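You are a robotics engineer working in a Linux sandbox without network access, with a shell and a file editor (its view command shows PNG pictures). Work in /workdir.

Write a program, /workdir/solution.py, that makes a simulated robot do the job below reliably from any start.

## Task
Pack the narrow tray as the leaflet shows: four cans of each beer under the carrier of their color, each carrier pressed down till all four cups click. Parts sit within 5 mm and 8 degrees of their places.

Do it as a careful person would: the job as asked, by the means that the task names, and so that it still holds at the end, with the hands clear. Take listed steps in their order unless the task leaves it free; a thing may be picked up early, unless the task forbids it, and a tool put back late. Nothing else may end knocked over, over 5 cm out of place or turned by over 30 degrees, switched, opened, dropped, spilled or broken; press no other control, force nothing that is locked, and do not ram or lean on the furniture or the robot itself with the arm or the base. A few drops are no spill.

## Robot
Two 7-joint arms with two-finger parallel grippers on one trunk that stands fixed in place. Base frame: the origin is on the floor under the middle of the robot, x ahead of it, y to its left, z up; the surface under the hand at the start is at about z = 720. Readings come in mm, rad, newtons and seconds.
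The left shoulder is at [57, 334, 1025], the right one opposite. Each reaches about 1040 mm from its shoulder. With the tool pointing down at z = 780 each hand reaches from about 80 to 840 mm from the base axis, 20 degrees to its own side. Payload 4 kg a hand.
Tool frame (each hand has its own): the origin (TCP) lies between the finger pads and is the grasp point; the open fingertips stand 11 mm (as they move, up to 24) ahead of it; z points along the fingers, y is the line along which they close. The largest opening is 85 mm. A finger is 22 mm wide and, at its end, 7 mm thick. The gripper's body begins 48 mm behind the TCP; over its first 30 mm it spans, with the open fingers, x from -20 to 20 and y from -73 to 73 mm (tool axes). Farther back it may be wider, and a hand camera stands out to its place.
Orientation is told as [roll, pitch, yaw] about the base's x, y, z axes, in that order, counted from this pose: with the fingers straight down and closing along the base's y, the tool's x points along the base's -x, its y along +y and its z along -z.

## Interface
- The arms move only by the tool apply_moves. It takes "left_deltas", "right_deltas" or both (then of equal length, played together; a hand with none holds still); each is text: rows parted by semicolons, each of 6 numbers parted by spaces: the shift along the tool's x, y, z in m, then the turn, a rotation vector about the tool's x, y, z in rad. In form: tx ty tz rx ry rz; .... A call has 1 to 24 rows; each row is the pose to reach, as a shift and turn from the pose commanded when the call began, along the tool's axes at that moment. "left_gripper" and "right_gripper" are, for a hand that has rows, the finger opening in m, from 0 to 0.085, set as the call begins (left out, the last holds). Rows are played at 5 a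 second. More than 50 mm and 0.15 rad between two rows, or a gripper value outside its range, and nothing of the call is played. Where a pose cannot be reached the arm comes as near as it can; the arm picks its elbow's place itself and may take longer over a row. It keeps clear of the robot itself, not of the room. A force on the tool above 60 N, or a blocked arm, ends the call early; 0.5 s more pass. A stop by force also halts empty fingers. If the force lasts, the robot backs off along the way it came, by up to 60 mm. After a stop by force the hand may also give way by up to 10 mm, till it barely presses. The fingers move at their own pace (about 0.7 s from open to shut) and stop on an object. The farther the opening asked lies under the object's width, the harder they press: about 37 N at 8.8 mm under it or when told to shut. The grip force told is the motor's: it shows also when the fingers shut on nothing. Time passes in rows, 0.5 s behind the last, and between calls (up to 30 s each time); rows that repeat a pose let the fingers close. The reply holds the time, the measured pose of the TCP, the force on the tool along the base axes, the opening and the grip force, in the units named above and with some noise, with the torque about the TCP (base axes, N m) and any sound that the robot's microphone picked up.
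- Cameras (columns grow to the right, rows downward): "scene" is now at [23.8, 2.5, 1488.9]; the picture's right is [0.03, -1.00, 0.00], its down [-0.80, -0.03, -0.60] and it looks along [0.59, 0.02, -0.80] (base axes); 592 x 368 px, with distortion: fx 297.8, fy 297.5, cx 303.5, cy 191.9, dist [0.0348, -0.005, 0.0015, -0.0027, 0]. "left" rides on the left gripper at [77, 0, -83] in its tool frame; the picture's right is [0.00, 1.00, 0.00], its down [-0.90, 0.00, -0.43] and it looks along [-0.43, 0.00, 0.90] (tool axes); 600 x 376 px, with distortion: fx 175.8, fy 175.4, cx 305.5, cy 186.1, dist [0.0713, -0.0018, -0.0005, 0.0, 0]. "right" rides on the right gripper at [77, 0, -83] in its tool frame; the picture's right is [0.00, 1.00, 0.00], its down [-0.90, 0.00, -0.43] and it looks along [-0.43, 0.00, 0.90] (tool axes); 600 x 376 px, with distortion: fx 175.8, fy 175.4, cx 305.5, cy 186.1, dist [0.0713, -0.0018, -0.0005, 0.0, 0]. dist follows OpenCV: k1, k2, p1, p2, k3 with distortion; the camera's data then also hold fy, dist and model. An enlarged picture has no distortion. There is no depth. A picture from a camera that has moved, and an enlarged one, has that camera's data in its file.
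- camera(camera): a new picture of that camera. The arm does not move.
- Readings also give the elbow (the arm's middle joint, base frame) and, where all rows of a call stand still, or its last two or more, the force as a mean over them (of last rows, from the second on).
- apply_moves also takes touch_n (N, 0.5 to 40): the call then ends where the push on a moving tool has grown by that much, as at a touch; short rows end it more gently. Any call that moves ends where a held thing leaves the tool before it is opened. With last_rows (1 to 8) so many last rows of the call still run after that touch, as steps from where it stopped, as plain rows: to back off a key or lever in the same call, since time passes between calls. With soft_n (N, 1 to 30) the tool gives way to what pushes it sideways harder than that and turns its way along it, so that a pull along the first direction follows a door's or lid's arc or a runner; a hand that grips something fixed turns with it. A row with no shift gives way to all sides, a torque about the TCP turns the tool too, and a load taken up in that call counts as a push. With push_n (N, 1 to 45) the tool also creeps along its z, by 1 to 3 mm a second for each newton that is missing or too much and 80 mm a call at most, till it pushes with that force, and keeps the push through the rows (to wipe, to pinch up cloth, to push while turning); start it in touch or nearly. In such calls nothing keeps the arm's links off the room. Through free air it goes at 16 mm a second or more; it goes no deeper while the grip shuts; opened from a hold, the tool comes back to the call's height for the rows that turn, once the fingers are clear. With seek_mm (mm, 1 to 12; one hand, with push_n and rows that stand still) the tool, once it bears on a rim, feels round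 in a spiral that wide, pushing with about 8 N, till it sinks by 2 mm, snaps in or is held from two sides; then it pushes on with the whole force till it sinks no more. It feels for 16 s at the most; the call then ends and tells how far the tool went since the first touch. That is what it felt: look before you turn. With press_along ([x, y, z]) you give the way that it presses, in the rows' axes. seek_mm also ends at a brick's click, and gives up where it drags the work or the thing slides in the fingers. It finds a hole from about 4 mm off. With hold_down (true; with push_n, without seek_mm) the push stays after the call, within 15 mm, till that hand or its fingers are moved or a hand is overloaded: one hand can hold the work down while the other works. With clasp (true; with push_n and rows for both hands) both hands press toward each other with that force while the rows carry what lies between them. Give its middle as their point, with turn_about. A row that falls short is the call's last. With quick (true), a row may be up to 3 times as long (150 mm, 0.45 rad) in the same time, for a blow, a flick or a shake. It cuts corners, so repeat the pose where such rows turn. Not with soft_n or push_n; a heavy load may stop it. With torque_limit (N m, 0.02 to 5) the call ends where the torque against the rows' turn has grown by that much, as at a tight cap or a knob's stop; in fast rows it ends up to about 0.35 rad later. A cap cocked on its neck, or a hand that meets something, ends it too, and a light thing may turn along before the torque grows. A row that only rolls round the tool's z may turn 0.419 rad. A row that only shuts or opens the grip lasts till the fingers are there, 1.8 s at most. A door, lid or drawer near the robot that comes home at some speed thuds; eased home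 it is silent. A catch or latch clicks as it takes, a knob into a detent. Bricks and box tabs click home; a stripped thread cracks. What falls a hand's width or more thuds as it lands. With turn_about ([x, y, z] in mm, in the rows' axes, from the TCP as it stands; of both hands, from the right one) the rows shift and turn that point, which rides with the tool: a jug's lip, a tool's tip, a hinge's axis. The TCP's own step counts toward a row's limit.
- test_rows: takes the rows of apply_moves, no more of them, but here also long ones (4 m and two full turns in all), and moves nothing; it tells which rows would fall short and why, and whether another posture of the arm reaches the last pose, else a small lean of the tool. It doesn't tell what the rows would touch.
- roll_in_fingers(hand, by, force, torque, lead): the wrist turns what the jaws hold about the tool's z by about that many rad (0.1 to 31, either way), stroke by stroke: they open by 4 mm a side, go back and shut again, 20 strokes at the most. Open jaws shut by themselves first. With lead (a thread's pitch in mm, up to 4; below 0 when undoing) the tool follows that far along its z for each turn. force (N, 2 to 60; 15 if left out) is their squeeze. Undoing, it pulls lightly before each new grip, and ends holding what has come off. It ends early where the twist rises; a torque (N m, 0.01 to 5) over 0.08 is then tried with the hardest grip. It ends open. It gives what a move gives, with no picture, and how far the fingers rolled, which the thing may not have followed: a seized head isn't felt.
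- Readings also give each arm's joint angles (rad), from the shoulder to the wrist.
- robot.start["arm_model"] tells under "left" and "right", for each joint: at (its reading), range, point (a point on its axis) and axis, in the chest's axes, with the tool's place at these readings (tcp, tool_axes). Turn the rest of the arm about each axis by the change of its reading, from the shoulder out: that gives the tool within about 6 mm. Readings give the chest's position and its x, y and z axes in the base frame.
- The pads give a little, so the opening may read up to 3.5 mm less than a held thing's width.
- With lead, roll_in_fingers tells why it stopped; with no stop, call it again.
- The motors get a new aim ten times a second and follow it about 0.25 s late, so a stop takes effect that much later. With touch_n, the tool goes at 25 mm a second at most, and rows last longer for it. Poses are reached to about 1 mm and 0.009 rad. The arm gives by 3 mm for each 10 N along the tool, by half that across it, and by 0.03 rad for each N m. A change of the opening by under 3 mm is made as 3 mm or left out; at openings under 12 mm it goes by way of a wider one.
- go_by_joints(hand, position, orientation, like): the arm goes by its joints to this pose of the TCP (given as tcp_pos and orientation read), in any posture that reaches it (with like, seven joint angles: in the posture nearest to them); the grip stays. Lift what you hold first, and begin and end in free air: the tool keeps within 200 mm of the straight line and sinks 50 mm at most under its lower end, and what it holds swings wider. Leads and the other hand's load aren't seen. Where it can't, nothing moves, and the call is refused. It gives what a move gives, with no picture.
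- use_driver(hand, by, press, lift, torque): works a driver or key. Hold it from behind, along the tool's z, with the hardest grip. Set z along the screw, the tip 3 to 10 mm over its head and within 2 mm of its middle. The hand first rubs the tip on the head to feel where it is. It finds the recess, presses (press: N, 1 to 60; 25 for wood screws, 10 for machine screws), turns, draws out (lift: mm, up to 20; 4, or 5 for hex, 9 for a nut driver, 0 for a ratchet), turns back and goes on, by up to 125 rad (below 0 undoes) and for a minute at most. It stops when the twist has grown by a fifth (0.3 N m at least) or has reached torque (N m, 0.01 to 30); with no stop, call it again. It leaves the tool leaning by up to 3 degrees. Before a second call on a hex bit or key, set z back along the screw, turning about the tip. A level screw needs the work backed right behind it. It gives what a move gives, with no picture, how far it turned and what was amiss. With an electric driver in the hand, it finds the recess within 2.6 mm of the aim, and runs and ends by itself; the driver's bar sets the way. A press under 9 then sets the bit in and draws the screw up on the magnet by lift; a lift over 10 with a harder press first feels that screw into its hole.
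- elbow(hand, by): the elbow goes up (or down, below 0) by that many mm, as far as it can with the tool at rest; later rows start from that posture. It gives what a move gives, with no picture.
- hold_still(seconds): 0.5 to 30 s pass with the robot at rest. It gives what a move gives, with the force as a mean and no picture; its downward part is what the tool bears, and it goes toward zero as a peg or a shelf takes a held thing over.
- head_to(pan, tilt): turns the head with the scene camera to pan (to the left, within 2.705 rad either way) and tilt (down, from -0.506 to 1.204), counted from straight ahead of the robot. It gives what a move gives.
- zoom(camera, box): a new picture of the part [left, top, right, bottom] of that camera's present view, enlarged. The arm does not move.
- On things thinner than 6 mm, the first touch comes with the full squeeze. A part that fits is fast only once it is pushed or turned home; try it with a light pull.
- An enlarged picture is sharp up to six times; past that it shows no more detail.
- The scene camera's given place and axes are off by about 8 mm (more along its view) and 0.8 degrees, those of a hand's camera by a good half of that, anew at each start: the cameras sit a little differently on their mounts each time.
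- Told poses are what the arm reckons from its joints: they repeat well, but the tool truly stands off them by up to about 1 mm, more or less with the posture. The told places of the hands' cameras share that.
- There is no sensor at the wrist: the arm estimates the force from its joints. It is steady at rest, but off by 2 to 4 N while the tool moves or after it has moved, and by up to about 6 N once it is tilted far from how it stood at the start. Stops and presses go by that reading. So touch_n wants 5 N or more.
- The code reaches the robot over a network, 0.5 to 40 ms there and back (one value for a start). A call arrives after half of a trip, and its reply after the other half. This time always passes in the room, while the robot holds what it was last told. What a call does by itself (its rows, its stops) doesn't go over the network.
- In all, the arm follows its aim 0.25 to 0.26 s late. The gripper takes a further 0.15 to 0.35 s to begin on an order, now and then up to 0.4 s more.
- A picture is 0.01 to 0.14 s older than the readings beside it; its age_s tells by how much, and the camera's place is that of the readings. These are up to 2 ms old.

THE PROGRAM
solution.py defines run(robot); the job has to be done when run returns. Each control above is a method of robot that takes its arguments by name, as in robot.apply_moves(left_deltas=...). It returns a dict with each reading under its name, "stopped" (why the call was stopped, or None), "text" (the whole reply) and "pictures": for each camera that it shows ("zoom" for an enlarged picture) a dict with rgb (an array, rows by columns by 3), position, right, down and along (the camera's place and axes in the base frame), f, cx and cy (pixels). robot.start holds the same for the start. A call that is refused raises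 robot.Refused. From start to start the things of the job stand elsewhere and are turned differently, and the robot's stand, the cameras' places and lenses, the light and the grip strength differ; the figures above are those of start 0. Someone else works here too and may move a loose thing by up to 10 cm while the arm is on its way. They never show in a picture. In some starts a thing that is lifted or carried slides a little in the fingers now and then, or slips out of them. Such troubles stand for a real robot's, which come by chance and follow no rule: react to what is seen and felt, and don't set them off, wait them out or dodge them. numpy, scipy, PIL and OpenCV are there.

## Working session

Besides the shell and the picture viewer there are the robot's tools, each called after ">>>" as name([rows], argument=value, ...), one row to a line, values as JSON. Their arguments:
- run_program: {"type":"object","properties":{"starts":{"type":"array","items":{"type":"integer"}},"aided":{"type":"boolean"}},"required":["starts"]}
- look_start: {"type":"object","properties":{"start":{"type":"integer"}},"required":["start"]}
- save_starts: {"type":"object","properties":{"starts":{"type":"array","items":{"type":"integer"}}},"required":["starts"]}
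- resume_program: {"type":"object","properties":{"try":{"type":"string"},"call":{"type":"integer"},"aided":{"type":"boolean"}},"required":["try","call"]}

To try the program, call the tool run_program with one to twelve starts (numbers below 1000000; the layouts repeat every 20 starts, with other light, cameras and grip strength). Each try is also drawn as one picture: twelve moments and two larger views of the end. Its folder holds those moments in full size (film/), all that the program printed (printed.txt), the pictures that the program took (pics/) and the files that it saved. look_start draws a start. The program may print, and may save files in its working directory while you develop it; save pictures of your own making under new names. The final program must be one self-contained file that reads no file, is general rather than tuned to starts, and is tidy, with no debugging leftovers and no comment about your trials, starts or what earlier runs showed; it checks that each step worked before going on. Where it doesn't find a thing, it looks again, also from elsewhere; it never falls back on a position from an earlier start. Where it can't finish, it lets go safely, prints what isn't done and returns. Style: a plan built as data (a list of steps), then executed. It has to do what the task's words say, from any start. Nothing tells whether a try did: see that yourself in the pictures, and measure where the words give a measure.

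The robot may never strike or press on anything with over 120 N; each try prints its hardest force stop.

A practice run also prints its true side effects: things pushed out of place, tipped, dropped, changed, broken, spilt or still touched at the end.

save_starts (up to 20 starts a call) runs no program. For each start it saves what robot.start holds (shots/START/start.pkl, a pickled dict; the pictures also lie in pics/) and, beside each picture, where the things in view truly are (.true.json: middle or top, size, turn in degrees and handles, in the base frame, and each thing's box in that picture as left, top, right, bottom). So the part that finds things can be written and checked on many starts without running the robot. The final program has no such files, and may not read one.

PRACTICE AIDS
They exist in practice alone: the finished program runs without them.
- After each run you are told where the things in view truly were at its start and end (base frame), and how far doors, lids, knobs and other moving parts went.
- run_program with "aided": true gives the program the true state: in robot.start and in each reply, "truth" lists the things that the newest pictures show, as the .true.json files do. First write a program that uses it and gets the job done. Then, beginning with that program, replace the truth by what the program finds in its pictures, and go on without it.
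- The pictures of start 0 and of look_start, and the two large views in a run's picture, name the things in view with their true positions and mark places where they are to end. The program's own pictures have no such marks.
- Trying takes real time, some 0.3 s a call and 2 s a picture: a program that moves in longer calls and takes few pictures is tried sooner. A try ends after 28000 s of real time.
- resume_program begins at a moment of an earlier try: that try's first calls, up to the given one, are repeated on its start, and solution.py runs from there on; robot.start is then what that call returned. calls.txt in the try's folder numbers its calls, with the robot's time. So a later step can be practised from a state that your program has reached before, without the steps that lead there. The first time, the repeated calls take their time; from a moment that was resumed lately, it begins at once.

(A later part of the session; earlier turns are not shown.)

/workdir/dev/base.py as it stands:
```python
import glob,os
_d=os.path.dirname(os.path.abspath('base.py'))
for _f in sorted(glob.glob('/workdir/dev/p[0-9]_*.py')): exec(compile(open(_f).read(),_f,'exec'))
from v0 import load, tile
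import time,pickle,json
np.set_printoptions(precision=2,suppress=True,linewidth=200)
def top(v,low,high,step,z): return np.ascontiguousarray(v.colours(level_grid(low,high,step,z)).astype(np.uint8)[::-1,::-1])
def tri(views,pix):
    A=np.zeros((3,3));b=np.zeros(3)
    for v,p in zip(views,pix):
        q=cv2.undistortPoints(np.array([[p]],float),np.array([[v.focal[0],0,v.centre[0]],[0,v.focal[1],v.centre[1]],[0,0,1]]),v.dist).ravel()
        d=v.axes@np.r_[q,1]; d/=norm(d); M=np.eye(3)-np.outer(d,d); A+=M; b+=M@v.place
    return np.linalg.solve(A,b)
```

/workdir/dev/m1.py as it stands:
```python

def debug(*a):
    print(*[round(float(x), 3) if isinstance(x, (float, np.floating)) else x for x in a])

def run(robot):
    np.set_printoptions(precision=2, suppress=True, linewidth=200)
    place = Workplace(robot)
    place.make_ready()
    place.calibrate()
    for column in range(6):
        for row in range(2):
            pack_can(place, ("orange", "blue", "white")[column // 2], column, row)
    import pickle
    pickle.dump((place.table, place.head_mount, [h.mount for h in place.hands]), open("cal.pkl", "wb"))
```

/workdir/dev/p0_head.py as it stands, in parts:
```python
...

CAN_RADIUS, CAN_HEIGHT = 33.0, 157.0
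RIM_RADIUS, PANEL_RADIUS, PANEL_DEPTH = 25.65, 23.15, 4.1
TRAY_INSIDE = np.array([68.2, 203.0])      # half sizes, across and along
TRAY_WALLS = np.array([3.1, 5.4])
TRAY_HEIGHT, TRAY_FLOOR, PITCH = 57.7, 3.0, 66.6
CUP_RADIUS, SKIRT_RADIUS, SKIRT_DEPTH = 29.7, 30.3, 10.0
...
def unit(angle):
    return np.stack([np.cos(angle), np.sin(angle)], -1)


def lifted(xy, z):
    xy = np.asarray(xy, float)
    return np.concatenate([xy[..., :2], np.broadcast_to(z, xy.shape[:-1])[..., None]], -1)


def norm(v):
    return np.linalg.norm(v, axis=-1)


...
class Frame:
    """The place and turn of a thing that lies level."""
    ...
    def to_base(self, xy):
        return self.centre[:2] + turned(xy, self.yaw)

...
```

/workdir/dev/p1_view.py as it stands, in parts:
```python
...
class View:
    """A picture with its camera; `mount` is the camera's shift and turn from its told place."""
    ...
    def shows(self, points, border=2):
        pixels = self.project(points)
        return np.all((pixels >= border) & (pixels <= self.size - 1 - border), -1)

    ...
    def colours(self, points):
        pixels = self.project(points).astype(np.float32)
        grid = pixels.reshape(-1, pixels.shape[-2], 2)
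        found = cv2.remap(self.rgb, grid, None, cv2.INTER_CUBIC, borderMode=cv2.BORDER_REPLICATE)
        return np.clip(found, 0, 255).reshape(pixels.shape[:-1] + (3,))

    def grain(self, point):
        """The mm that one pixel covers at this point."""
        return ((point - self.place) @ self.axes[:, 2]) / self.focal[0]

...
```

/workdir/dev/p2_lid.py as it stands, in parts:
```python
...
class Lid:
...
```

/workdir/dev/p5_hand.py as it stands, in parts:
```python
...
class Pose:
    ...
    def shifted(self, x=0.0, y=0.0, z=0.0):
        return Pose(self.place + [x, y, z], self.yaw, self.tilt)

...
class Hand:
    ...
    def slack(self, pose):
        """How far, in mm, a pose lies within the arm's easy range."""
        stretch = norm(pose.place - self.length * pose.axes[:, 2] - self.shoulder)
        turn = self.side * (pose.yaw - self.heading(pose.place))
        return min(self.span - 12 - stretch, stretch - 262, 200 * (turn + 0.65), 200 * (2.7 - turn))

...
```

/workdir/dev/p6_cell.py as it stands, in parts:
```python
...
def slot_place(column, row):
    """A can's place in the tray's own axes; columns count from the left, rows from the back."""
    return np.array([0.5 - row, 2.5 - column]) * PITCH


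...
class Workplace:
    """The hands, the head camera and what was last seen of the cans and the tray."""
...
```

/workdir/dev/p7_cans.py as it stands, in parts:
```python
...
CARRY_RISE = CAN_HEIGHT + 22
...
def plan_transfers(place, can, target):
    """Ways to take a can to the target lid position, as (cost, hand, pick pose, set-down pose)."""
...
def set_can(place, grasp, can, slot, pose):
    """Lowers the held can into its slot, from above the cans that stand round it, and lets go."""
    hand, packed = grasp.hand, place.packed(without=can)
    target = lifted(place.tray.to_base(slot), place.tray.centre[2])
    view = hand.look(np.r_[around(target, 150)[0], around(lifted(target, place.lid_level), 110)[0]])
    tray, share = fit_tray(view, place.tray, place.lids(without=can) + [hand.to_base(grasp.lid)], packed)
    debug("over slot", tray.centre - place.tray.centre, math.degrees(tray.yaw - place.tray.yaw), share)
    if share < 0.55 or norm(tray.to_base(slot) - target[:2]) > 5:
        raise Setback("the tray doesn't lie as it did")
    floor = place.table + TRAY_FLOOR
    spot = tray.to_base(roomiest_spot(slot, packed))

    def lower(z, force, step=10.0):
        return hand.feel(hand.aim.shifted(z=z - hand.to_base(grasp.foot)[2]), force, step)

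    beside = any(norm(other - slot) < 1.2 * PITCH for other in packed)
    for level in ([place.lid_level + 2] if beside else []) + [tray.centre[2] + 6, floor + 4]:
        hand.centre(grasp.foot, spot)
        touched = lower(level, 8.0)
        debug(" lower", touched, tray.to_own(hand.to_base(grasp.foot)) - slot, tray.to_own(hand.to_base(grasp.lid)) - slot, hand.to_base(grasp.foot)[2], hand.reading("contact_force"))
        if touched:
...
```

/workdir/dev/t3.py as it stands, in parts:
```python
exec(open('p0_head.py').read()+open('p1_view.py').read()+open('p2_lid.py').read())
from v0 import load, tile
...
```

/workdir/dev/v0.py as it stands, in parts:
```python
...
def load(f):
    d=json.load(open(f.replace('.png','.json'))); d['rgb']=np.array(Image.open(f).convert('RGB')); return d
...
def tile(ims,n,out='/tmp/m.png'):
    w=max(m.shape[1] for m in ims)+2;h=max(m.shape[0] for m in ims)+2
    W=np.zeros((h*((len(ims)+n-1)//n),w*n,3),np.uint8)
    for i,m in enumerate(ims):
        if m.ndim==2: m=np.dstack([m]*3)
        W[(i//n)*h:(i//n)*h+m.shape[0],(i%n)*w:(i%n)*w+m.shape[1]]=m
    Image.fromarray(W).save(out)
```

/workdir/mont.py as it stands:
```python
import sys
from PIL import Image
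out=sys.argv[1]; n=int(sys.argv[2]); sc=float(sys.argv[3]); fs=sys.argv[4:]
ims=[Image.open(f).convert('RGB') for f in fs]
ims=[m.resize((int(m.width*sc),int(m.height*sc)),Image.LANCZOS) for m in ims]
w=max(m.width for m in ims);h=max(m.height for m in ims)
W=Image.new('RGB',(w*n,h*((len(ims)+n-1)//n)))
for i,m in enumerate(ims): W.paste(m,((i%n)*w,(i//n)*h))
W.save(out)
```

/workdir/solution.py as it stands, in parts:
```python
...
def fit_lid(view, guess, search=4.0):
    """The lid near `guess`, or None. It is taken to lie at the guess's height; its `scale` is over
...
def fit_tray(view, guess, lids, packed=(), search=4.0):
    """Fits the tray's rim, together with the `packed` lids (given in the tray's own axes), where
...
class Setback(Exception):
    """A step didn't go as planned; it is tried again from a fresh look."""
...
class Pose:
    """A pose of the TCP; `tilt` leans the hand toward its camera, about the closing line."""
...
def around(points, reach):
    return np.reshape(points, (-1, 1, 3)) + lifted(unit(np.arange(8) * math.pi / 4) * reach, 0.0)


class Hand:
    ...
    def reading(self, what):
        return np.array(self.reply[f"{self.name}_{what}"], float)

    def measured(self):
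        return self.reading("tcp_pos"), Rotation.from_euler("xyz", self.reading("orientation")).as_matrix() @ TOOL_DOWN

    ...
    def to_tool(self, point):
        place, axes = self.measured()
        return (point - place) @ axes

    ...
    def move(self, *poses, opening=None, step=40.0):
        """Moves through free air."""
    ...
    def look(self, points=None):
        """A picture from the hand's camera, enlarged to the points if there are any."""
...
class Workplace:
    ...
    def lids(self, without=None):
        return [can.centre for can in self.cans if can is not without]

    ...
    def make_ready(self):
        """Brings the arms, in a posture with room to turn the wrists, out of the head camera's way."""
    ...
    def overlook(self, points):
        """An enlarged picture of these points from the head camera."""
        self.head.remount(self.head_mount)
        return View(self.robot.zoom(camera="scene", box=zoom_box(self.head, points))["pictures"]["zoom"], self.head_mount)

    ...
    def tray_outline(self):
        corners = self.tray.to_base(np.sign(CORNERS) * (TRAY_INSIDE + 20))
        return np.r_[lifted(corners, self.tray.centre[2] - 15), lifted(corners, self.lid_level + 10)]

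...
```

```bash
cd /workdir/runs/010_start0; head -24 printed.txt
```

```text
arrive aim [ 600.  175. 1100.] err [-0.5  0.1 -0.6] ori [0. 4. 0.] F [-2.  -1.8 -1. ] t 12.9
wait aim [ 600.  175. 1100.] err [-0.5  0.1 -0.4] ori [0. 2. 0.] F [-1.8 -1.8 -0.6] t 14.0
x-1.5 aim [ 598.5  175.  1100. ] err [ 0.   0.1 -0.3] ori [0. 2. 0.] F [-1.9 -0.4 -0.7] t 14.9
feel 90 aim [ 598.5  175.  1010. ] err [-0.4 -0.1 -0.4] ori [0. 2. 0.] F [-0.4 -0.3  0.1] t 19.0
wait aim [ 598.5  175.  1010. ] err [-0.6 -0.2  0.1] ori [0. 2. 0.] F [-0.3 -0.3 -0.1] t 20.1
x-1 aim [ 597.5  175.  1010. ] err [-0.3 -0.5  0.3] ori [0. 2. 0.] F [ 0.6 -1.5  0.5] t 21.0
feel 55 aim [597.5 175.  955. ] err [ 0.3  0.2 -0.1] ori [0. 4. 0.] F [ 0.  -0.8  0.7] t 23.8
x-.5 aim [597. 175. 955.] err [-0.5  0.1  0.1] ori [0. 2. 0.] F [ 0.4 -0.4  1. ] t 24.7
x-.5 aim [596.5 175.  955. ] err [0.  0.  0.1] ori [0. 2. 0.] F [ 0.3 -0.4  1.1] t 25.6
x-.5 aim [596. 175. 955.] err [-0.3  0.3  0. ] ori [0. 2. 0.] F [ 1.1 -1.4  0.2] t 26.5
feel 4 aim [596. 175. 951.] err [-0.4 -0.2  0.3] ori [0. 2. 0.] F [ 0.9 -0.3  0.7] t 27.6
x+.5 aim [596.5 175.  951. ] err [ 0.  -0.2  0.3] ori [0. 2. 0.] F [ 0.4 -0.4  0.4] t 28.5
x+.5 aim [597. 175. 951.] err [-0.5 -0.2  0.4] ori [0. 2. 0.] F [ 0.5 -0.2  0.6] t 29.4
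x+.5 aim [597.5 175.  951. ] err [ 0.2 -0.2  0.3] ori [0. 2. 0.] F [-0.5 -1.   0.6] t 30.4
y+.5 aim [597.5 175.5 951. ] err [0.1 0.4 0.4] ori [0. 2. 0.] F [-1.  -0.6  1.2] t 31.3
y+.5 aim [597.5 176.  951. ] err [ 0.2 -0.1  0.4] ori [0. 2. 0.] F [-1.  -0.4  0.9] t 32.2
y+.5 aim [597.5 176.5 951. ] err [0.3 0.2 0.2] ori [0. 2. 0.] F [-0.1 -1.8  0.1] t 33.1
z-4 aim [597.5 176.5 947. ] err [ 0.3  0.1 -0.2] ori [0. 4. 0.] F [ 0.  -1.   0.5] t 34.0
z+4 aim [597.5 176.5 951. ] err [0.1 0.2 0.4] ori [0. 2. 0.] F [-0.2 -1.3 -0.3] t 34.9
z+60 aim [ 597.5  176.5 1011. ] err [-0.2 -0.1  0. ] ori [0. 2. 0.] F [-0.8  0.4 -1.4] t 36.6
z-60 aim [597.5 176.5 951. ] err [-0.3  0.5 -0.4] ori [0. 4. 0.] F [-1.1 -2.9 -0.6] t 38.4
arrive aim [ 600.  -30. 1100.] err [-0.5 -0.6  0. ] ori [-3. -2.  1.] F [-1.3 -1.8 -0.3] t 40.6
wait aim [ 600.  -30. 1100.] err [-0.6 -0.4  0. ] ori [-3. -2.  1.] F [-1.5 -2.  -0.3] t 41.7
x-1.5 aim [ 598.5  -30.  1100. ] err [-0.1 -0.3  0. ] ori [-3. -2.  1.] F [-1.5 -1.4 -0.5] t 42.6
```

```bash
cd /workdir/dev; cat t9.py t10.py; cat > /tmp/l.py <<'EOF'
import glob,json,numpy as np
for r in ('005_start0','006_start0','007_start0'):
    for f in sorted(glob.glob(f'/workdir/runs/{r}/pics/*.json')):
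        d=json.load(open(f)); print(r[:3],f.split('/')[-1],np.round(d['position']),np.round(d['along'],2),round(d['f']))
EOF
python /tmp/l.py | head -80; ls ../runs
```

```text
exec(open('base.py').read())
M=pickle.load(open('mount0.pkl','rb')); P='../runs/004_start0/pics/'
vs=[(n,View(load(P+n+'.png'),M['right'])) for n in ['030_zoom','034_zoom','037_zoom','040_zoom','043_zoom','027_zoom','020_zoom']]+[(n,View(load(P+n+'.png'),M['left'])) for n in ['070_zoom','074_zoom','080_zoom','083_zoom']]+[(n,View(load(P+n+'.png'))) for n in ['005_zoom','003_scene']]
for n,v in vs:
    t=time.time(); T,s=fit_tray(v,Frame(np.array([587,7,779.]),math.radians(-2.3)),[],search=8)
    print(n,'tray',T.centre[:2],'%.2f share %.2f'%(math.degrees(T.yaw),s),end=' | ')
    for c in sorted(find_carriers(v,(250,-350),(560,350),751,[]),key=lambda c:c.colour): print(c.colour[0],c.centre[:2],'%.1f s%.3f %.2f'%(math.degrees(c.yaw),c.scale,c.share),end='  ')
    print('%.1fs'%(time.time()-t))
for i in range(8):
    v=View(pickle.load(open(f'../shots/{i}/start.pkl','rb'))['pictures']['scene']); t=time.time()
    T=find_tray(v,(380,-200),(720,200),779,[]); print(i,T and (T.centre[:2],round(math.degrees(T.yaw),1),round(fit_tray(v,T,[])[1],2)),'%.1fs'%(time.time()-t),end=' ')
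    for c in sorted(find_carriers(v,(200,-400),(600,400),751,[]),key=lambda c:c.colour): print(c.colour[0],c.centre[:2].round(),'%.1f s%.3f %.2f'%(math.degrees(c.yaw),c.scale,c.share),end='  ')
    print()
exec(open('base.py').read())
M=pickle.load(open('mount0.pkl','rb')); P='../runs/004_start0/pics/'
vs=[(n,View(load(P+n+'.png'),M['right'])) for n in ['030_zoom','034_zoom','037_zoom','040_zoom','043_zoom','027_zoom','020_zoom','010_zoom','047_zoom']]+[(n,View(load(P+n+'.png'),M['left'])) for n in ['070_zoom','074_zoom','080_zoom','083_zoom','067_zoom','050_zoom']]
c=np.array([582.,8]); yaw=math.radians(2.4); ex=unit(yaw); ey=unit(yaw+math.pi/2); z=779
for i,(n_,half,t,tr) in enumerate(((ex,69,ey,(-120,-80)),(-ex,69,ey,(-120,-80)),(ey,206,ex,(-30,10)),(-ey,206,ex,(-30,10)))):
  print('side',i,end=': ')
  for n,v in vs:
    o=np.arange(-7,9,0.05); s=np.linspace(*tr,30)
    pts=lifted(c+n_*(half+o)[None,:,None]+t*s[:,None,None],z)
    if v.shows(pts).all():
        p=v.colours(pts).mean((0,2)); g=ndimage.gaussian_filter1d(p,8,order=1)*20; m=pts.mean((0,1))
        print(n[:3],'[%.1f]'%((m-v.place)[:2]@n_/(v.place[2]-z)),'%.1f(%.0f) %.1f(%.0f)'%(half+o[g.argmax()],g.max(),half+o[g.argmin()],g.min()),end='; ')
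  print()
for n,v in vs:
    T,s=fit_tray(v,Frame(np.array([582,8,779.]),yaw),[],search=4)
    if s>0: print(n,'tray',T.centre[:2],'%.2f share %.2f'%(math.degrees(T.yaw),s))
# carrier dims
for n,v in vs:
  for g in ([406,-1,751.],[405,-154,751.],[405,174,751.]):
    c=fit_carrier(v,Frame(np.array(g),0))
    if c and c.share>.6 and v.shows(carrier_edges(v,c).points).mean()>.97:
        c.scale=1; e=carrier_edges(v,c); e.visible=v.sees(e.points); ring=e.signs>0; sk=e.points[:,2]<750; cup=~ring&~sk
        own=c.to_own(e.points); cor=turned(np.sign(own),c.yaw)
        e.design=np.c_[e.design[:,:3]*~ring[:,None],(cor*e.normals).sum(1)*~ring/2,cup,sk,ring,e.normals*ring[:,None]]
        ch,f=match_edges(v,e,np.zeros((1,9)),.7,.015)
        sl=(c.centre-v.place)[:2]/(v.place[2]-751)
        print(n[:3],c.colour[0],'slope',sl,'pitch %.2f cup %.2f skirt %.2f bore %.2f'%(67+ch[3],CUP_RADIUS+ch[4],SKIRT_RADIUS+ch[5],RING_BORE+ch[6]),'ringoff',ch[7:]-ch[:2],'%.2f'%f.mean())
005 000_left.json [ 472.  304. 1068.] [ 0.43  0.   -0.9 ] 176
005 000_right.json [ 353. -163. 1157.] [ 0.43  0.   -0.9 ] 176
005 000_scene.json [  24.    2. 1489.] [ 0.6   0.02 -0.8 ] 298
005 002_zoom.json [  24.    2. 1489.] [ 0.6   0.02 -0.8 ] 3175
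005 004_right.json [ 343. -280. 1014.] [ 0.43 -0.   -0.9 ] 176
005 005_zoom.json [ 343. -280. 1014.] [ 0.43 -0.   -0.9 ] 707
005 007_right.json [ 344. -279.  942.] [ 0.43  0.   -0.9 ] 176
005 008_zoom.json [ 344. -279.  942.] [ 0.43  0.   -0.9 ] 539
005 011_right.json [ 345. -280.  942.] [ 0.43  0.   -0.9 ] 176
005 012_zoom.json [ 345. -280.  942.] [ 0.43  0.   -0.9 ] 539
005 014_right.json [ 343. -279.  984.] [ 0.43  0.   -0.9 ] 176
005 015_zoom.json [ 343. -279.  984.] [ 0.43  0.   -0.9 ] 532
005 016_zoom.json [  24.    2. 1489.] [ 0.59  0.02 -0.8 ] 796
005 021_right.json [ 344. -279.  942.] [ 0.44 -0.   -0.9 ] 176
005 022_zoom.json [ 344. -279.  942.] [ 0.44 -0.   -0.9 ] 539
005 025_right.json [ 345. -279.  998.] [ 0.43 -0.   -0.9 ] 176
005 026_zoom.json [ 345. -279.  998.] [ 0.43 -0.   -0.9 ] 535
005 034_right.json [ 253. -100.  828.] [ 0.43 -0.   -0.9 ] 176
005 035_zoom.json [ 253. -100.  828.] [ 0.43 -0.   -0.9 ] 468
005 044_right.json [ 450. -101.  925.] [ 0.87 -0.   -0.49] 176
005 045_zoom.json [ 450. -101.  925.] [ 0.87 -0.   -0.49] 885
006 000_left.json [ 472.  304. 1068.] [ 0.43  0.   -0.9 ] 176
006 000_right.json [ 353. -163. 1157.] [ 0.43  0.   -0.9 ] 176
006 000_scene.json [  24.    2. 1489.] [ 0.6   0.02 -0.8 ] 298
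006 009_zoom.json [  23.    0. 1488.] [ 0.58  0.   -0.81] 698
006 012_zoom.json [  23.    0. 1488.] [ 0.58  0.   -0.81] 698
006 016_scene.json [  23.    0. 1488.] [ 0.58  0.   -0.81] 298
007 000_left.json [ 472.  304. 1068.] [ 0.43  0.   -0.9 ] 176
007 000_right.json [ 353. -163. 1157.] [ 0.43  0.   -0.9 ] 176
007 000_scene.json [  24.    2. 1489.] [ 0.6   0.02 -0.8 ] 298
007 005_zoom.json [ 350.  -80. 1155.] [ 0.67  0.67 -0.33] 533
007 007_zoom.json [ 350.  -80. 1155.] [ 0.67  0.67 -0.33] 537
001_start0
003_start0
004_start0
005_start0
006_start0
007_start0
008_start0
009_start0
010_start0
```

```bash
cd /workdir/dev; python - <<'EOF'
import pickle,numpy as np
pickle.dump({'left':np.r_[-2.22,3.48,8.28,np.radians([0.48,0.26,0.05])],'right':np.r_[0.22,-5.16,6.67,np.radians([0.05,-0.63,0.14])],'scene':np.r_[4.04,2.91,15.22,np.radians([0.42,-0.81,-0.75])]},open('mount0.pkl','wb'))
EOF
cat > t14.py <<'EOF'
exec(open('base.py').read())
M=pickle.load(open('mount0.pkl','rb')); P='../runs/004_start0/pics/'
vs=[(n,View(load(P+n+'.png'),M['right'])) for n in ['030_zoom','034_zoom','037_zoom','040_zoom','043_zoom','027_zoom','020_zoom','010_zoom','047_zoom']]+[(n,View(load(P+n+'.png'),M['left'])) for n in ['070_zoom','074_zoom','080_zoom','083_zoom','067_zoom','050_zoom']]
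vs+=[('L84',View(load('../runs/009_start0/pics/084_zoom.png'),M['left'])),('L120',View(load('../runs/009_start0/pics/120_zoom.png'),M['left'])),('S',View(load(sorted(glob.glob('../runs/009_start0/pics/06[6-8]_zoom.png'))[-1]),M['scene'])),('S103',View(load('../runs/009_start0/pics/103_zoom.png'),M['scene']))]
c=np.array([580.,8.3]); yaw=math.radians(3); ex=unit(yaw); ey=unit(yaw+math.pi/2); z=779
rows=[]
for i,(n_,half,t,tr) in enumerate(((ex,69,ey,(-60,20)),(-ex,69,ey,(-60,20)),(ey,206,ex,(-60,-25)),(-ey,206,ex,(-50,10)))):
  print('side',i); im=[]
  for n,v in vs:
    o=np.arange(-9,11,0.05); s=np.linspace(*tr,40)
    pts=lifted(c+n_*(half+o)[None,:,None]+t*s[:,None,None],z)
    if v.shows(pts).all():
        m=pts.mean((0,1)); sl=(m-v.place)[:2]@n_/(v.place[2]-z)
        p=v.colours(pts).mean((0,2)); g=ndimage.gaussian_filter1d(p,8,order=1)*20
        im.append((sl,n,p,g,v.grain(m)))
  im.sort(key=lambda a:a[0]); out=[]
  for sl,n,p,g,gr in im:
    print('  %s slope %.2f grain %.2f up %.2f(%.0f) down %.2f(%.0f)'%(n[:4],sl,gr,half+o[g.argmax()],g.max(),half+o[g.argmin()],g.min()))
    q=((p-p.min())/np.ptp(p)*255).astype(np.uint8); q=np.tile(q,(24,1)); cv2.putText(q,'%.2f'%sl,(2,16),0,.5,128,1); out.append(q)
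  W=np.vstack(out); W[:,[60,100,140,180,220,260,300,340]]=128; rows.append(W)
tile(rows,2)
EOF
python t14.py
```

```text
side 0
  L84 slope 0.31 grain 0.95 up 68.90(30) down 72.50(-4)
  L120 slope 0.59 grain 1.06 up 68.30(26) down 71.90(-11)
  074_ slope 0.68 grain 1.08 up 69.05(23) down 72.70(-12)
  034_ slope 0.71 grain 1.09 up 68.10(33) down 71.35(-19)
  S103 slope 0.90 grain 0.93 up 68.65(55) down 71.25(-56)
  S slope 0.90 grain 0.93 up 68.70(54) down 71.25(-56)
side 1
  S slope -0.69 grain 0.85 up 73.40(4) down 71.55(-38)
  S103 slope -0.69 grain 0.85 up 68.65(7) down 71.50(-38)
  037_ slope -0.35 grain 0.63 up 68.95(12) down 71.90(-37)
  030_ slope -0.24 grain 0.94 up 69.10(10) down 72.05(-30)
  034_ slope -0.23 grain 0.91 up 68.95(14) down 71.90(-31)
  027_ slope -0.23 grain 1.14 up 69.00(8) down 72.00(-27)
  074_ slope -0.20 grain 0.90 up 67.45(12) down 70.50(-23)
  070_ slope -0.17 grain 0.95 up 67.15(11) down 70.30(-24)
  L120 slope -0.15 grain 0.81 up 68.20(12) down 71.15(-18)
  067_ slope -0.12 grain 1.15 up 68.05(11) down 71.30(-21)
side 2
  050_ slope -0.37 grain 1.05 up 202.85(8) down 207.65(-7)
  067_ slope -0.18 grain 1.07 up 202.40(11) down 208.15(-7)
  L120 slope 0.10 grain 0.82 up 203.05(39) down 208.85(-8)
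  L84 slope 0.10 grain 0.80 up 202.95(35) down 208.75(-8)
  083_ slope 0.20 grain 0.86 up 202.55(11) down 215.50(-1)
  S103 slope 0.27 grain 0.86 up 202.75(47) down 208.00(-17)
  S slope 0.27 grain 0.86 up 207.70(28) down 209.25(-5)
  070_ slope 0.30 grain 0.87 up 202.75(10) down 208.00(-6)
  034_ slope 0.70 grain 0.92 up 201.90(13) down 207.15(-19)
  074_ slope 0.71 grain 0.92 up 203.50(11) down 208.65(-15)
side 3
  047_ slope -0.51 grain 1.29 up 203.10(9) down 207.60(-10)
  010_ slope -0.39 grain 1.12 up 203.65(13) down 216.25(-15)
  027_ slope -0.21 grain 1.14 up 203.35(15) down 208.75(-12)
  043_ slope 0.20 grain 0.93 up 203.50(12) down 209.05(-24)
  030_ slope 0.27 grain 0.94 up 203.50(13) down 209.00(-27)
  S slope 0.32 grain 0.88 up 202.80(16) down 208.20(-30)
  S103 slope 0.32 grain 0.88 up 202.75(14) down 208.10(-30)
  074_ slope 0.69 grain 0.97 up 201.60(8) down 207.45(-19)
  034_ slope 0.69 grain 0.99 up 203.30(10) down 209.00(-26)
  037_ slope 1.04 grain 0.71 up 202.95(9) down 208.85(-17)
```

View /tmp/m.png

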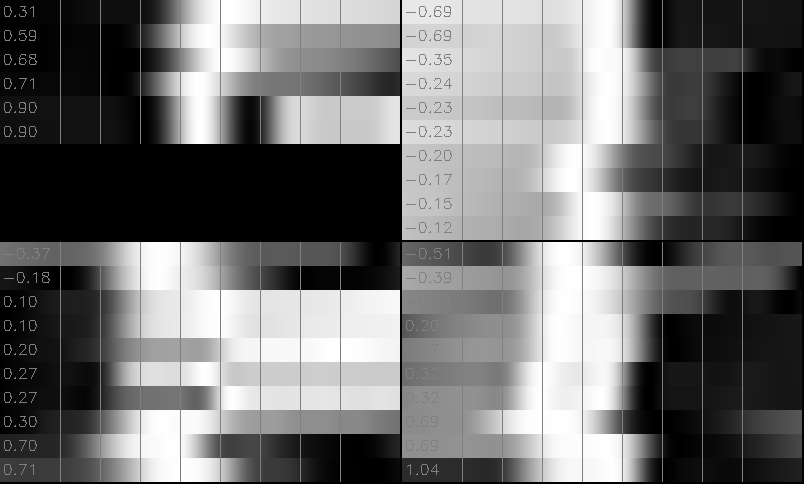

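```bash
cd /workdir/dev; python - <<'EOF'
import re
s=open('p0_head.py').read()
s=s.replace("33.0, 157.0","33.0, 156.5").replace("[68.2, 203.0]","[68.5, 203.0]").replace("[3.1, 5.4]","[3.0, 5.5]").replace("= 57.7, 3.0, 66.6","= 59.2, 3.0, 66.6")
open('p0_head.py','w').write(s)
s=open('p7_cans.py').read()
old=s[s.index("    view = hand.look(np.r_[around(target, 150)"):s.index("    floor = place.table")]
new='''    view = hand.look(np.r_[around(target, 150)[0], around(lifted(target, place.lid_level), 110)[0]])
    tray, share = fit_tray(view, place.tray, place.lids(without=can) + [hand.to_base(grasp.lid)], packed, 2.0)
    debug("over slot hand", tray.to_base(slot) - target[:2], share)
    tray, share = fit_tray(place.overlook(place.tray_outline()), place.tray, place.lids(without=can) + [hand.to_base(grasp.lid)], packed)
    debug("over slot head", tray.to_base(slot) - target[:2], share)
    if share < 0.5 or norm(tray.to_base(slot) - target[:2]) > 5:
        raise Setback("the tray doesn't lie as it did")
    tray = place.tray
'''
s=s.replace(old,new)
open('p7_cans.py','w').write(s)
EOF
cat p[0-9]_*.py m1.py > ../solution.py
```

```text
(no output)
```

>>> run_program(starts=[0])

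```text
start 0: the program crashed; ended at 170 s after 155 calls; force stops 0; side effects: none; picture: runs/011_start0/film.png
truly, at the start (base frame, mm): 
truly, at the end (base frame, mm): 
 b[ 420. -385.] b[ 668. -284.] o[ 528. -405.] w[ 557. -275.] w[ 682. -408.]
RESULT 0 0 orange [-0.59 -1.36]
plan left [734.58 372.07 876.33] cost 1.5 yaws 18 -5 tilt 14 depth 17
hover [(array([-0.1 ,  0.43,  0.  ]), np.float64(1.003), 'orange')] 1
at can [0.75 0.37 0.  ] 1.012 [ 0.02 -0.1  -0.23]
held [ -4.25  -0.05 -16.39] 1.009 65.1 36.9
in hand [1.5  0.34 2.65] 0.94 0.926 [-1.2 -1.9 -5.9]
over slot hand [0.22 0.04] 0.875
over slot head [-0.02  0.11] 0.996
 lower False [-1.23  0.59] [-0.69 -0.1 ] 877.502 [ 0.  -0.2 -4.7]
 lower False [-1.14  0.48] [-0.59 -0.2 ] 784.902 [ 0.5  0.4 -6.2]
 lower False [-0.76  0.01] [-0.56 -0.93] 727.202 [ 0.7 -0.6 -4.7]
 set True [0.49 1.01] [0.7  0.22] 0.97 [-0.2 -0.8 -2.2]
survey tray [579.97   8.58 779.03] 2.963 0.981
survey cans 12 o[-33.2 167.1] o[ 32.8 164.8] b[397. 305.] w[388. 437.] b[572. 430.] w[630. 298.] o[ 422. -276.] b[ 420. -385.] b[ 668. -283.] o[ 528. -405.] w[ 557. -275.] w[ 682. -408.]
RESULT 0 1 orange [0.11 0.57]
plan left [ 422.36 -276.02  876.33] cost 2.5 yaws -50 63 tilt 20 depth 17
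hover [(array([2.23, 0.82, 0.  ]), np.float64(1.006), 'orange')] 1
at can [ 0.06 -0.88  0.  ] 1.017 [ 0.11 -0.1  -1.13]
held [ -6.24   0.74 -15.32] 1.016 65.5 36.8
in hand [-0.17 -0.84 -0.03] 1.019 0.727 [ 0.  -2.2 -4.3]
over slot hand [-0.12  1.26] 0.801
over slot head [0.08 0.06] 0.986
 lower False [-1.09 -4.06] [-1.4 -3.7] 878.115 [-1.5 -1.3 -4. ]
 lower False [-1.49 -4.04] [-1.79 -3.68] 785.015 [-0.5 -1.4 -4.7]
 lower False [-0.55 -5.19] [-0.85 -4.83] 727.315 [-1.7  0.9 -5.6]
 set True [0.53 0.16] [0.23 0.52] 1.384 [-0.8 -2.4 -0.5]
survey tray [579.99   8.87 779.03] 2.965 0.985
survey cans 12 o[-33.2 167.1] o[ 32.9 165. ] o[34.5 99. ] b[397. 304.] w[388. 437.] b[572. 430.] w[630. 298.] b[ 420. -385.] o[ 528. -405.] b[ 668. -284.] w[ 557. -275.] w[ 682. -408.]
RESULT 1 0 orange [ 1.21 -0.91]
Traceback (most recent call last):
  File "solution.py", line 996, in run
    pack_can(place, ("orange", "blue", "white")[column // 2], column, row)
    ~~~~~~~~^^^^^^^^^^^^^^^^^^^^^^^^^^^^^^^^^^^^^^^^^^^^^^^^^^^^^^^^^^^^^^
  File "solution.py", line 978, in pack_can
    hand, can, pick, drop = choose_transfer(place, left or loose, target)
    ^^^^^^^^^^^^^^^^^^^^^
TypeError: cannot unpack non-iterable NoneType object
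```

```bash
cd /workdir/runs/011_start0; head -20 printed.txt; ls pics/*.png | tail -22 | tr '\n' ' '; python /workdir/mont.py /tmp/m.png 4 0.6 $(ls pics/*.png | tail -20 | head -16)
```

```text
adjust 67 {'left': 26, 'right': 29, 'scene': 12} median 0.156 max 0.682 z 876.357 [[-1.93  3.17  8.35  0.46  0.22  0.08]
 [ 0.57 -5.32  6.63 -0.02 -0.71  0.12]
 [ 3.43  2.08 15.19  0.37 -0.78 -0.75]]
adjust 68 {'left': 27, 'right': 29, 'scene': 12} median 0.174 max 0.678 z 876.332 [[-1.96  3.38  8.38  0.49  0.22  0.08]
 [ 0.56 -5.35  6.6  -0.03 -0.69  0.13]
 [ 3.25  1.93 15.16  0.36 -0.77 -0.75]]
survey tray [579.87   8.32 779.03] 2.982 0.969
survey cans 12 b[397. 305.] o[527. 282.] w[388. 437.] b[572. 430.] o[735. 372.] w[630. 298.] o[ 422. -276.] o[ 528. -405.] b[ 420. -385.] b[ 668. -283.] w[ 557. -275.] w[ 682. -408.]
plan left [526.93 282.43 876.33] cost 0.0 yaws 3 -5 tilt 0 depth 17
hover [(array([ 0.65, -0.13,  0.  ]), np.float64(1.004), 'orange')] 1
at can [0.43 0.16 0.  ] 1.007 [ 0.22  0.   -0.63]
held [ -0.31   0.84 -17.43] 1.008 65.5 37.0
in hand [-0.08 -0.51  0.01] 1.008 1.0 [-1.7 -1.6 -3.8]
over slot hand [ 0.61 -0.04] 1.0
over slot head [0.09 0.11] 0.992
 lower False [-1.27  0.25] [-1.19  0.87] 784.13 [-0.1 -0.1 -4.3]
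 lower False [-1.47  0.16] [-1.39  0.78] 726.33 [ 0.8 -1.  -4.9]
 set True [ 0.11 -0.84] [ 0.04 -0.2 ] 1.198 [-1.2 -0.6 -1.9]
survey tray [579.91   8.42 779.03] 2.969 0.996
survey cans 12 o[ 32.7 165.1] b[397. 305.] w[388. 437.] o[735. 372.] b[572. 430.] w[630. 298.] o[ 422. -276.] b[ 420. -385.] b[ 668. -284.] o[ 528. -405.] w[ 557. -275.] w[ 682. -408.]
pics/085_zoom.png pics/101_zoom.png pics/102_zoom.png pics/103_zoom.png pics/107_zoom.png pics/110_zoom.png pics/114_zoom.png pics/117_zoom.png pics/118_zoom.png pics/119_zoom.png pics/138_zoom.png pics/139_zoom.png pics/140_zoom.png pics/145_zoom.png pics/149_zoom.png pics/151_zoom.png pics/155_zoom.png pics/156_zoom.png pics/157_zoom.png pics/176_zoom.png pics/177_zoom.png pics/178_zoom.png 
```

View /tmp/m.png

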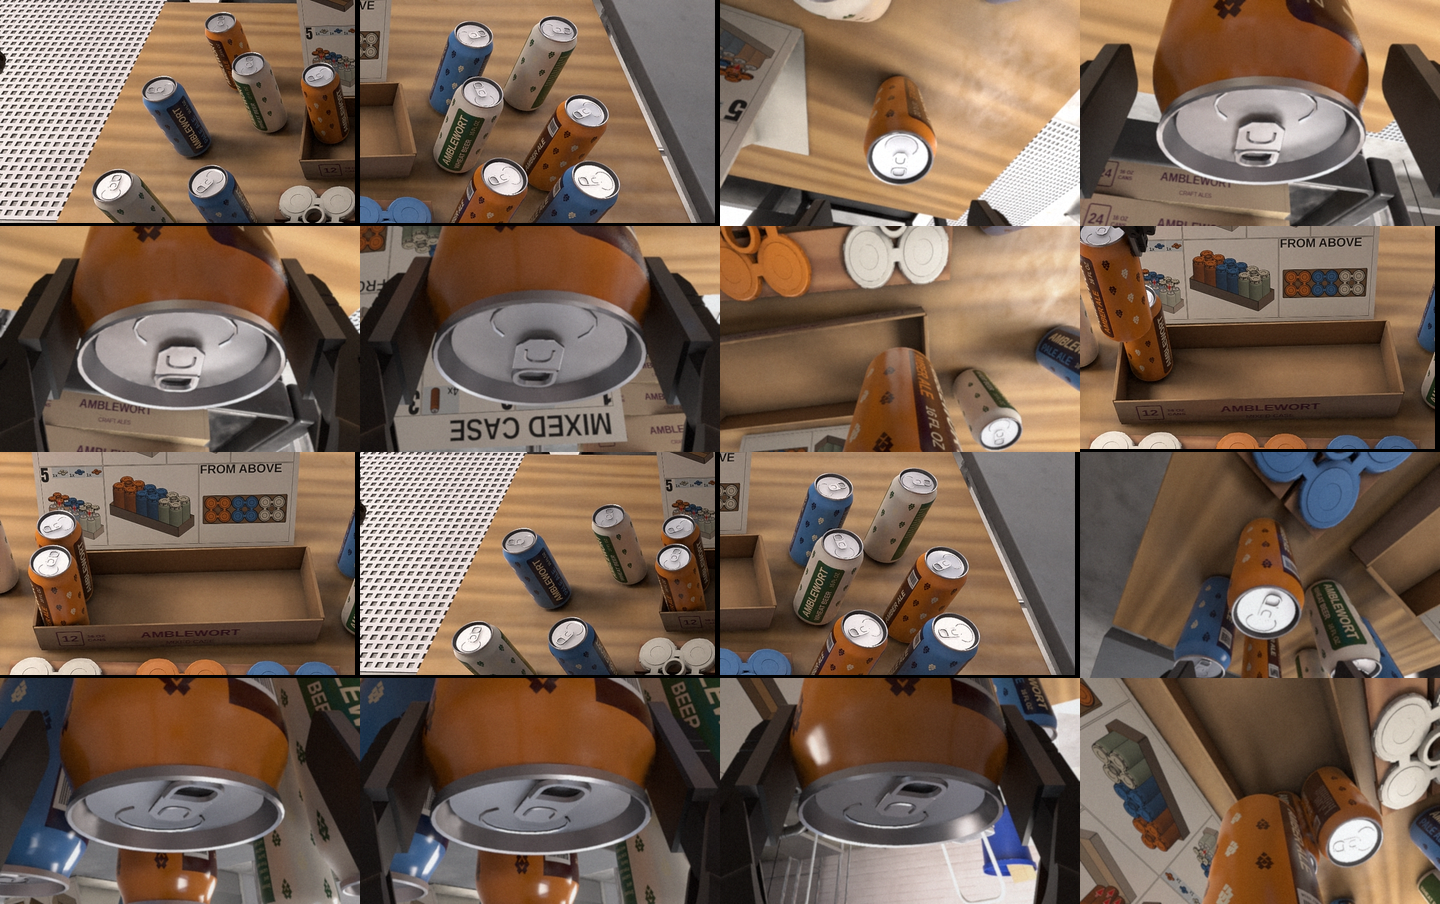

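```bash
cd /workdir/dev; cat > t15.py <<'EOF'
exec(open('base.py').read())
R='../runs/011_start0/pics/'
mL=np.r_[-1.96,3.38,8.38,np.radians([0.49,0.22,0.08])]
ims=[]
for n in ('114','117','151','155'):
    v=View(load(R+n+'_zoom.png'),mL); print(v.focal,v.centre,v.place)
    ims.append(v.rgb.astype(np.uint8))
for a in ims:
    for y in range(0,376,50): a[y,:]=(0,255,0)
    for x in range(0,600,50): a[:,x]=(0,255,0)
tile(ims,2)
EOF
python t15.py; grep -n "" ../runs/011_start0/calls.txt | sed -n 96,104p
```

```text
[534.1 534.1] [290.  -27.1] [653.86 344.07 915.98]
[560.8 560.8] [286.3 -33.9] [ 451.44  178.24 1096.85]
[572.4 572.4] [286.  -47.8] [ 362.85 -206.52  906.56]
[534.3 534.3] [287.1 -37.3] [ 568.26   27.33 1086.85]
96:96 97.9 s zoom
97:97 98.8 s apply_moves
98:98 100.9 s apply_moves
99:99 100.9 s zoom
100:100 102.8 s apply_moves
101:101 105.2 s apply_moves
102:102 105.2 s zoom
103:103 105.2 s zoom
104:104 105.2 s zoom
```

View /tmp/m.png

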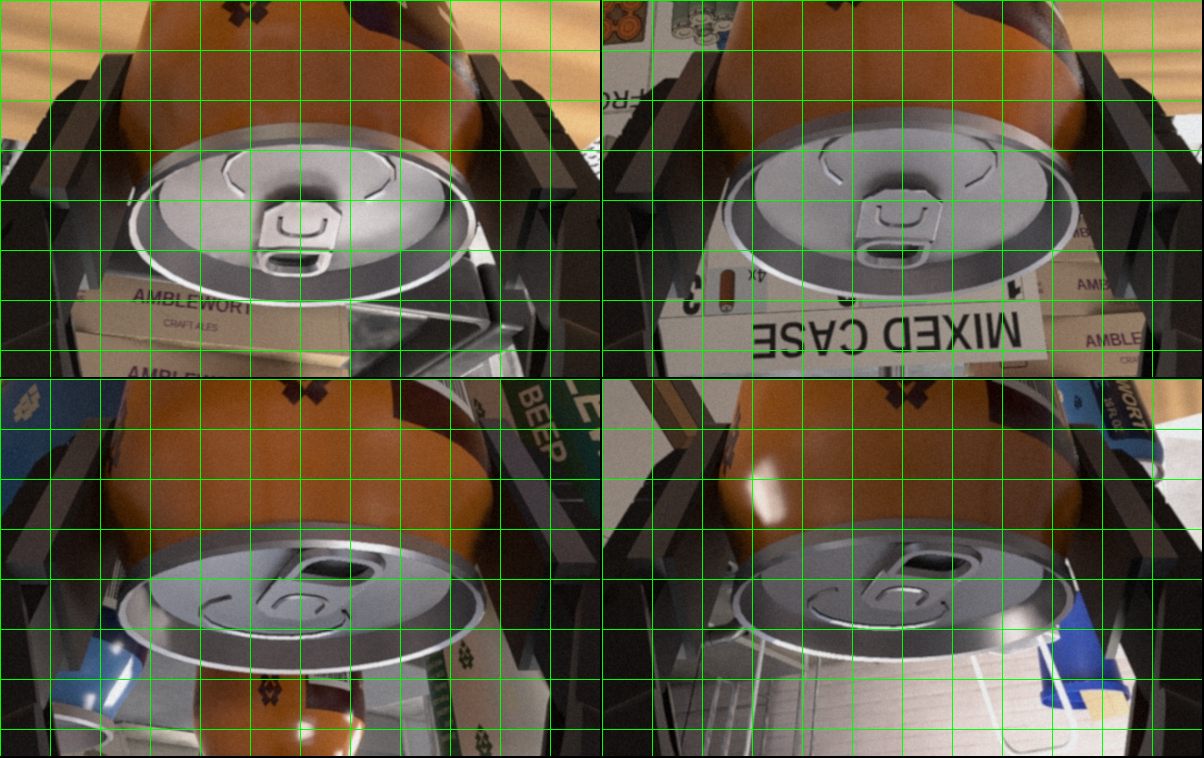

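```bash
cd /workdir/dev; cat >> base.py <<'EOF'
def debug(*a): print(*[round(float(x), 3) if isinstance(x, (float, np.floating)) else x for x in a])
class Fake:
    def __init__(s,i=0): s.start=pickle.load(open(f'/workdir/shots/{i}/start.pkl','rb'))
EOF
cat > t16.py <<'EOF'
exec(open('base.py').read())
P=Workplace(Fake(0)); P.tray=Frame(np.array([579.99,8.87,779.03]),math.radians(2.965))
P.cans=[Lid(lifted(P.tray.to_base(slot_place(*s)),879.3),1,1,'orange') for s in ((0,0),(0,1),(1,0))]+[Lid(np.r_[p,876.3],1,1,'x') for p in ([420,-385.],[668,-284],[557,-275],[682,-408],[528,-405])]
t=time.time()
for c,h,a,b in plan_transfers(P,P.cans[-1],lifted(P.tray.to_base(slot_place(1,1)),879.3)): print(round(c,1),h.name,np.degrees([a.yaw,b.yaw,a.tilt]),a.place[2],h.slack(b.shifted(z=CARRY_RISE)))
print(time.time()-t)
EOF
python t16.py; tail -14 ../runs/011_start0/calls.txt
```

```text
0.16901707649230957
142 154.0 s apply_moves
143 154.9 s apply_moves
144 157.7 s apply_moves
145 158.7 s apply_moves
146 159.6 s apply_moves
147 160.5 s apply_moves
148 162.2 s apply_moves
149 164.2 s apply_moves
150 165.9 s apply_moves
151 166.8 s apply_moves
152 169.8 s apply_moves
153 169.8 s zoom
154 170.2 s zoom
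155 170.3 s zoom
```

```bash
cd /workdir/dev; cat > e6.py <<'EOF'

def debug(*a):
    print(*[round(float(x), 3) if isinstance(x, (float, np.floating)) else x for x in a])

def run(robot):
    np.set_printoptions(precision=2, suppress=True, linewidth=200)
    place = Workplace(robot)
    place.make_ready()
    h = place.hands[0]; h.mount = np.r_[-1.96,3.38,8.38,np.radians([0.49,0.22,0.08])]
    c = np.array([526.9, 282.4, 876.3])
    h.move(Pose(c + [0, 0, 60], 0.0))
    for d in [(0,0)] + [(0.25, 0)] * 7 + [(-0.25, 0)] * 4 + [(0, 0.25)] * 7:
        h.move(h.aim.shifted(*d))
        lid = fit_lid(h.look(around(c, 40)), c)
        place_, axes = h.measured()
        tool = h.to_tool(lid.centre)
        debug("aim", h.aim.place - c, "read", place_ - c, h.reading("orientation") * 1000, "lid by reading", lid.centre - c, "lid by aim", h.aim.place + h.aim.axes @ tool - c)
EOF
cat p[0-9]_*.py e6.py > ../solution.py
```

```text
(no output)
```

>>> run_program(starts=[0])

```text
start 0: the program ran to its end; ended at 30 s after 45 calls; force stops 0; side effects: none; picture: runs/012_start0/film.png
truly, at the start (base frame, mm): 
truly, at the end (base frame, mm): 
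aim [ 0.  0. 60.] read [ 0.  -0.1 59.8] [0. 3. 2.] lid by reading [0.73 0.15 0.  ] lid by aim [0.91 0.25 0.2 ]
aim [ 0.25  0.   60.  ] read [ 0.  -0.1 59.8] [0. 3. 2.] lid by reading [0.7  0.14 0.  ] lid by aim [1.13 0.23 0.2 ]
aim [ 0.5  0.  60. ] read [ 0.  -0.1 59.8] [0. 3. 2.] lid by reading [0.71 0.13 0.  ] lid by aim [1.39 0.23 0.2 ]
aim [ 0.75  0.   60.  ] read [ 0.  -0.1 59.8] [0. 3. 2.] lid by reading [0.71 0.13 0.  ] lid by aim [1.64 0.22 0.2 ]
aim [ 1.  0. 60.] read [ 0.6 -0.1 59.9] [0. 3. 2.] lid by reading [ 0.65 -0.    0.  ] lid by aim [1.23 0.1  0.1 ]
aim [ 1.25  0.   60.  ] read [ 0.6  0.  60.1] [0. 3. 2.] lid by reading [ 0.61 -0.01  0.  ] lid by aim [ 1.44 -0.01 -0.1 ]
aim [ 1.5  0.  60. ] read [ 0.6  0.  60. ] [0. 3. 2.] lid by reading [ 0.65 -0.01  0.  ] lid by aim [ 1.73 -0.01  0.  ]
aim [ 1.75  0.   60.  ] read [ 1.6 -0.1 59.6] [0. 3. 2.] lid by reading [0.91 0.22 0.  ] lid by aim [1.24 0.32 0.4 ]
aim [ 1.5  0.  60. ] read [ 1.6 -0.1 59.7] [0. 3. 2.] lid by reading [0.92 0.19 0.  ] lid by aim [1.   0.29 0.3 ]
aim [ 1.25  0.   60.  ] read [ 1.6  0.  59.7] [0. 3. 2.] lid by reading [0.91 0.19 0.  ] lid by aim [0.74 0.19 0.3 ]
aim [ 1.  0. 60.] read [ 0.7  0.2 59.8] [0. 3. 2.] lid by reading [ 0.75 -0.03  0.  ] lid by aim [ 1.23 -0.23  0.2 ]
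aim [ 0.75  0.   60.  ] read [ 0.7  0.1 59.7] [0. 3. 2.] lid by reading [ 0.73 -0.03  0.  ] lid by aim [ 0.96 -0.13  0.3 ]
aim [ 0.75  0.25 60.  ] read [ 0.7  0.1 59.7] [0. 3. 2.] lid by reading [ 0.73 -0.01  0.  ] lid by aim [0.96 0.14 0.3 ]
aim [ 0.75  0.5  60.  ] read [ 0.7  0.1 59.7] [0. 3. 2.] lid by reading [ 0.72 -0.03  0.  ] lid by aim [0.95 0.37 0.3 ]
aim [ 0.75  0.75 60.  ] read [ 0.7  0.1 59.7] [0. 3. 2.] lid by reading [ 0.82 -0.03  0.  ] lid by aim [1.05 0.62 0.3 ]
aim [ 0.75  1.   60.  ] read [ 0.5  1.2 59.9] [0. 3. 2.] lid by reading [ 0.7  -0.16  0.  ] lid by aim [ 1.13 -0.36  0.1 ]
aim [ 0.75  1.25 60.  ] read [ 0.5  1.1 59.9] [0. 3. 2.] lid by reading [ 0.68 -0.13  0.  ] lid by aim [1.11 0.02 0.1 ]
aim [ 0.75  1.5  60.  ] read [ 0.5  1.1 59.9] [0. 3. 2.] lid by reading [ 0.69 -0.13  0.  ] lid by aim [1.12 0.27 0.1 ]
aim [ 0.75  1.75 60.  ] read [ 0.6  1.1 59.9] [0. 3. 2.] lid by reading [ 0.68 -0.12  0.  ] lid by aim [1.   0.53 0.1 ]
```

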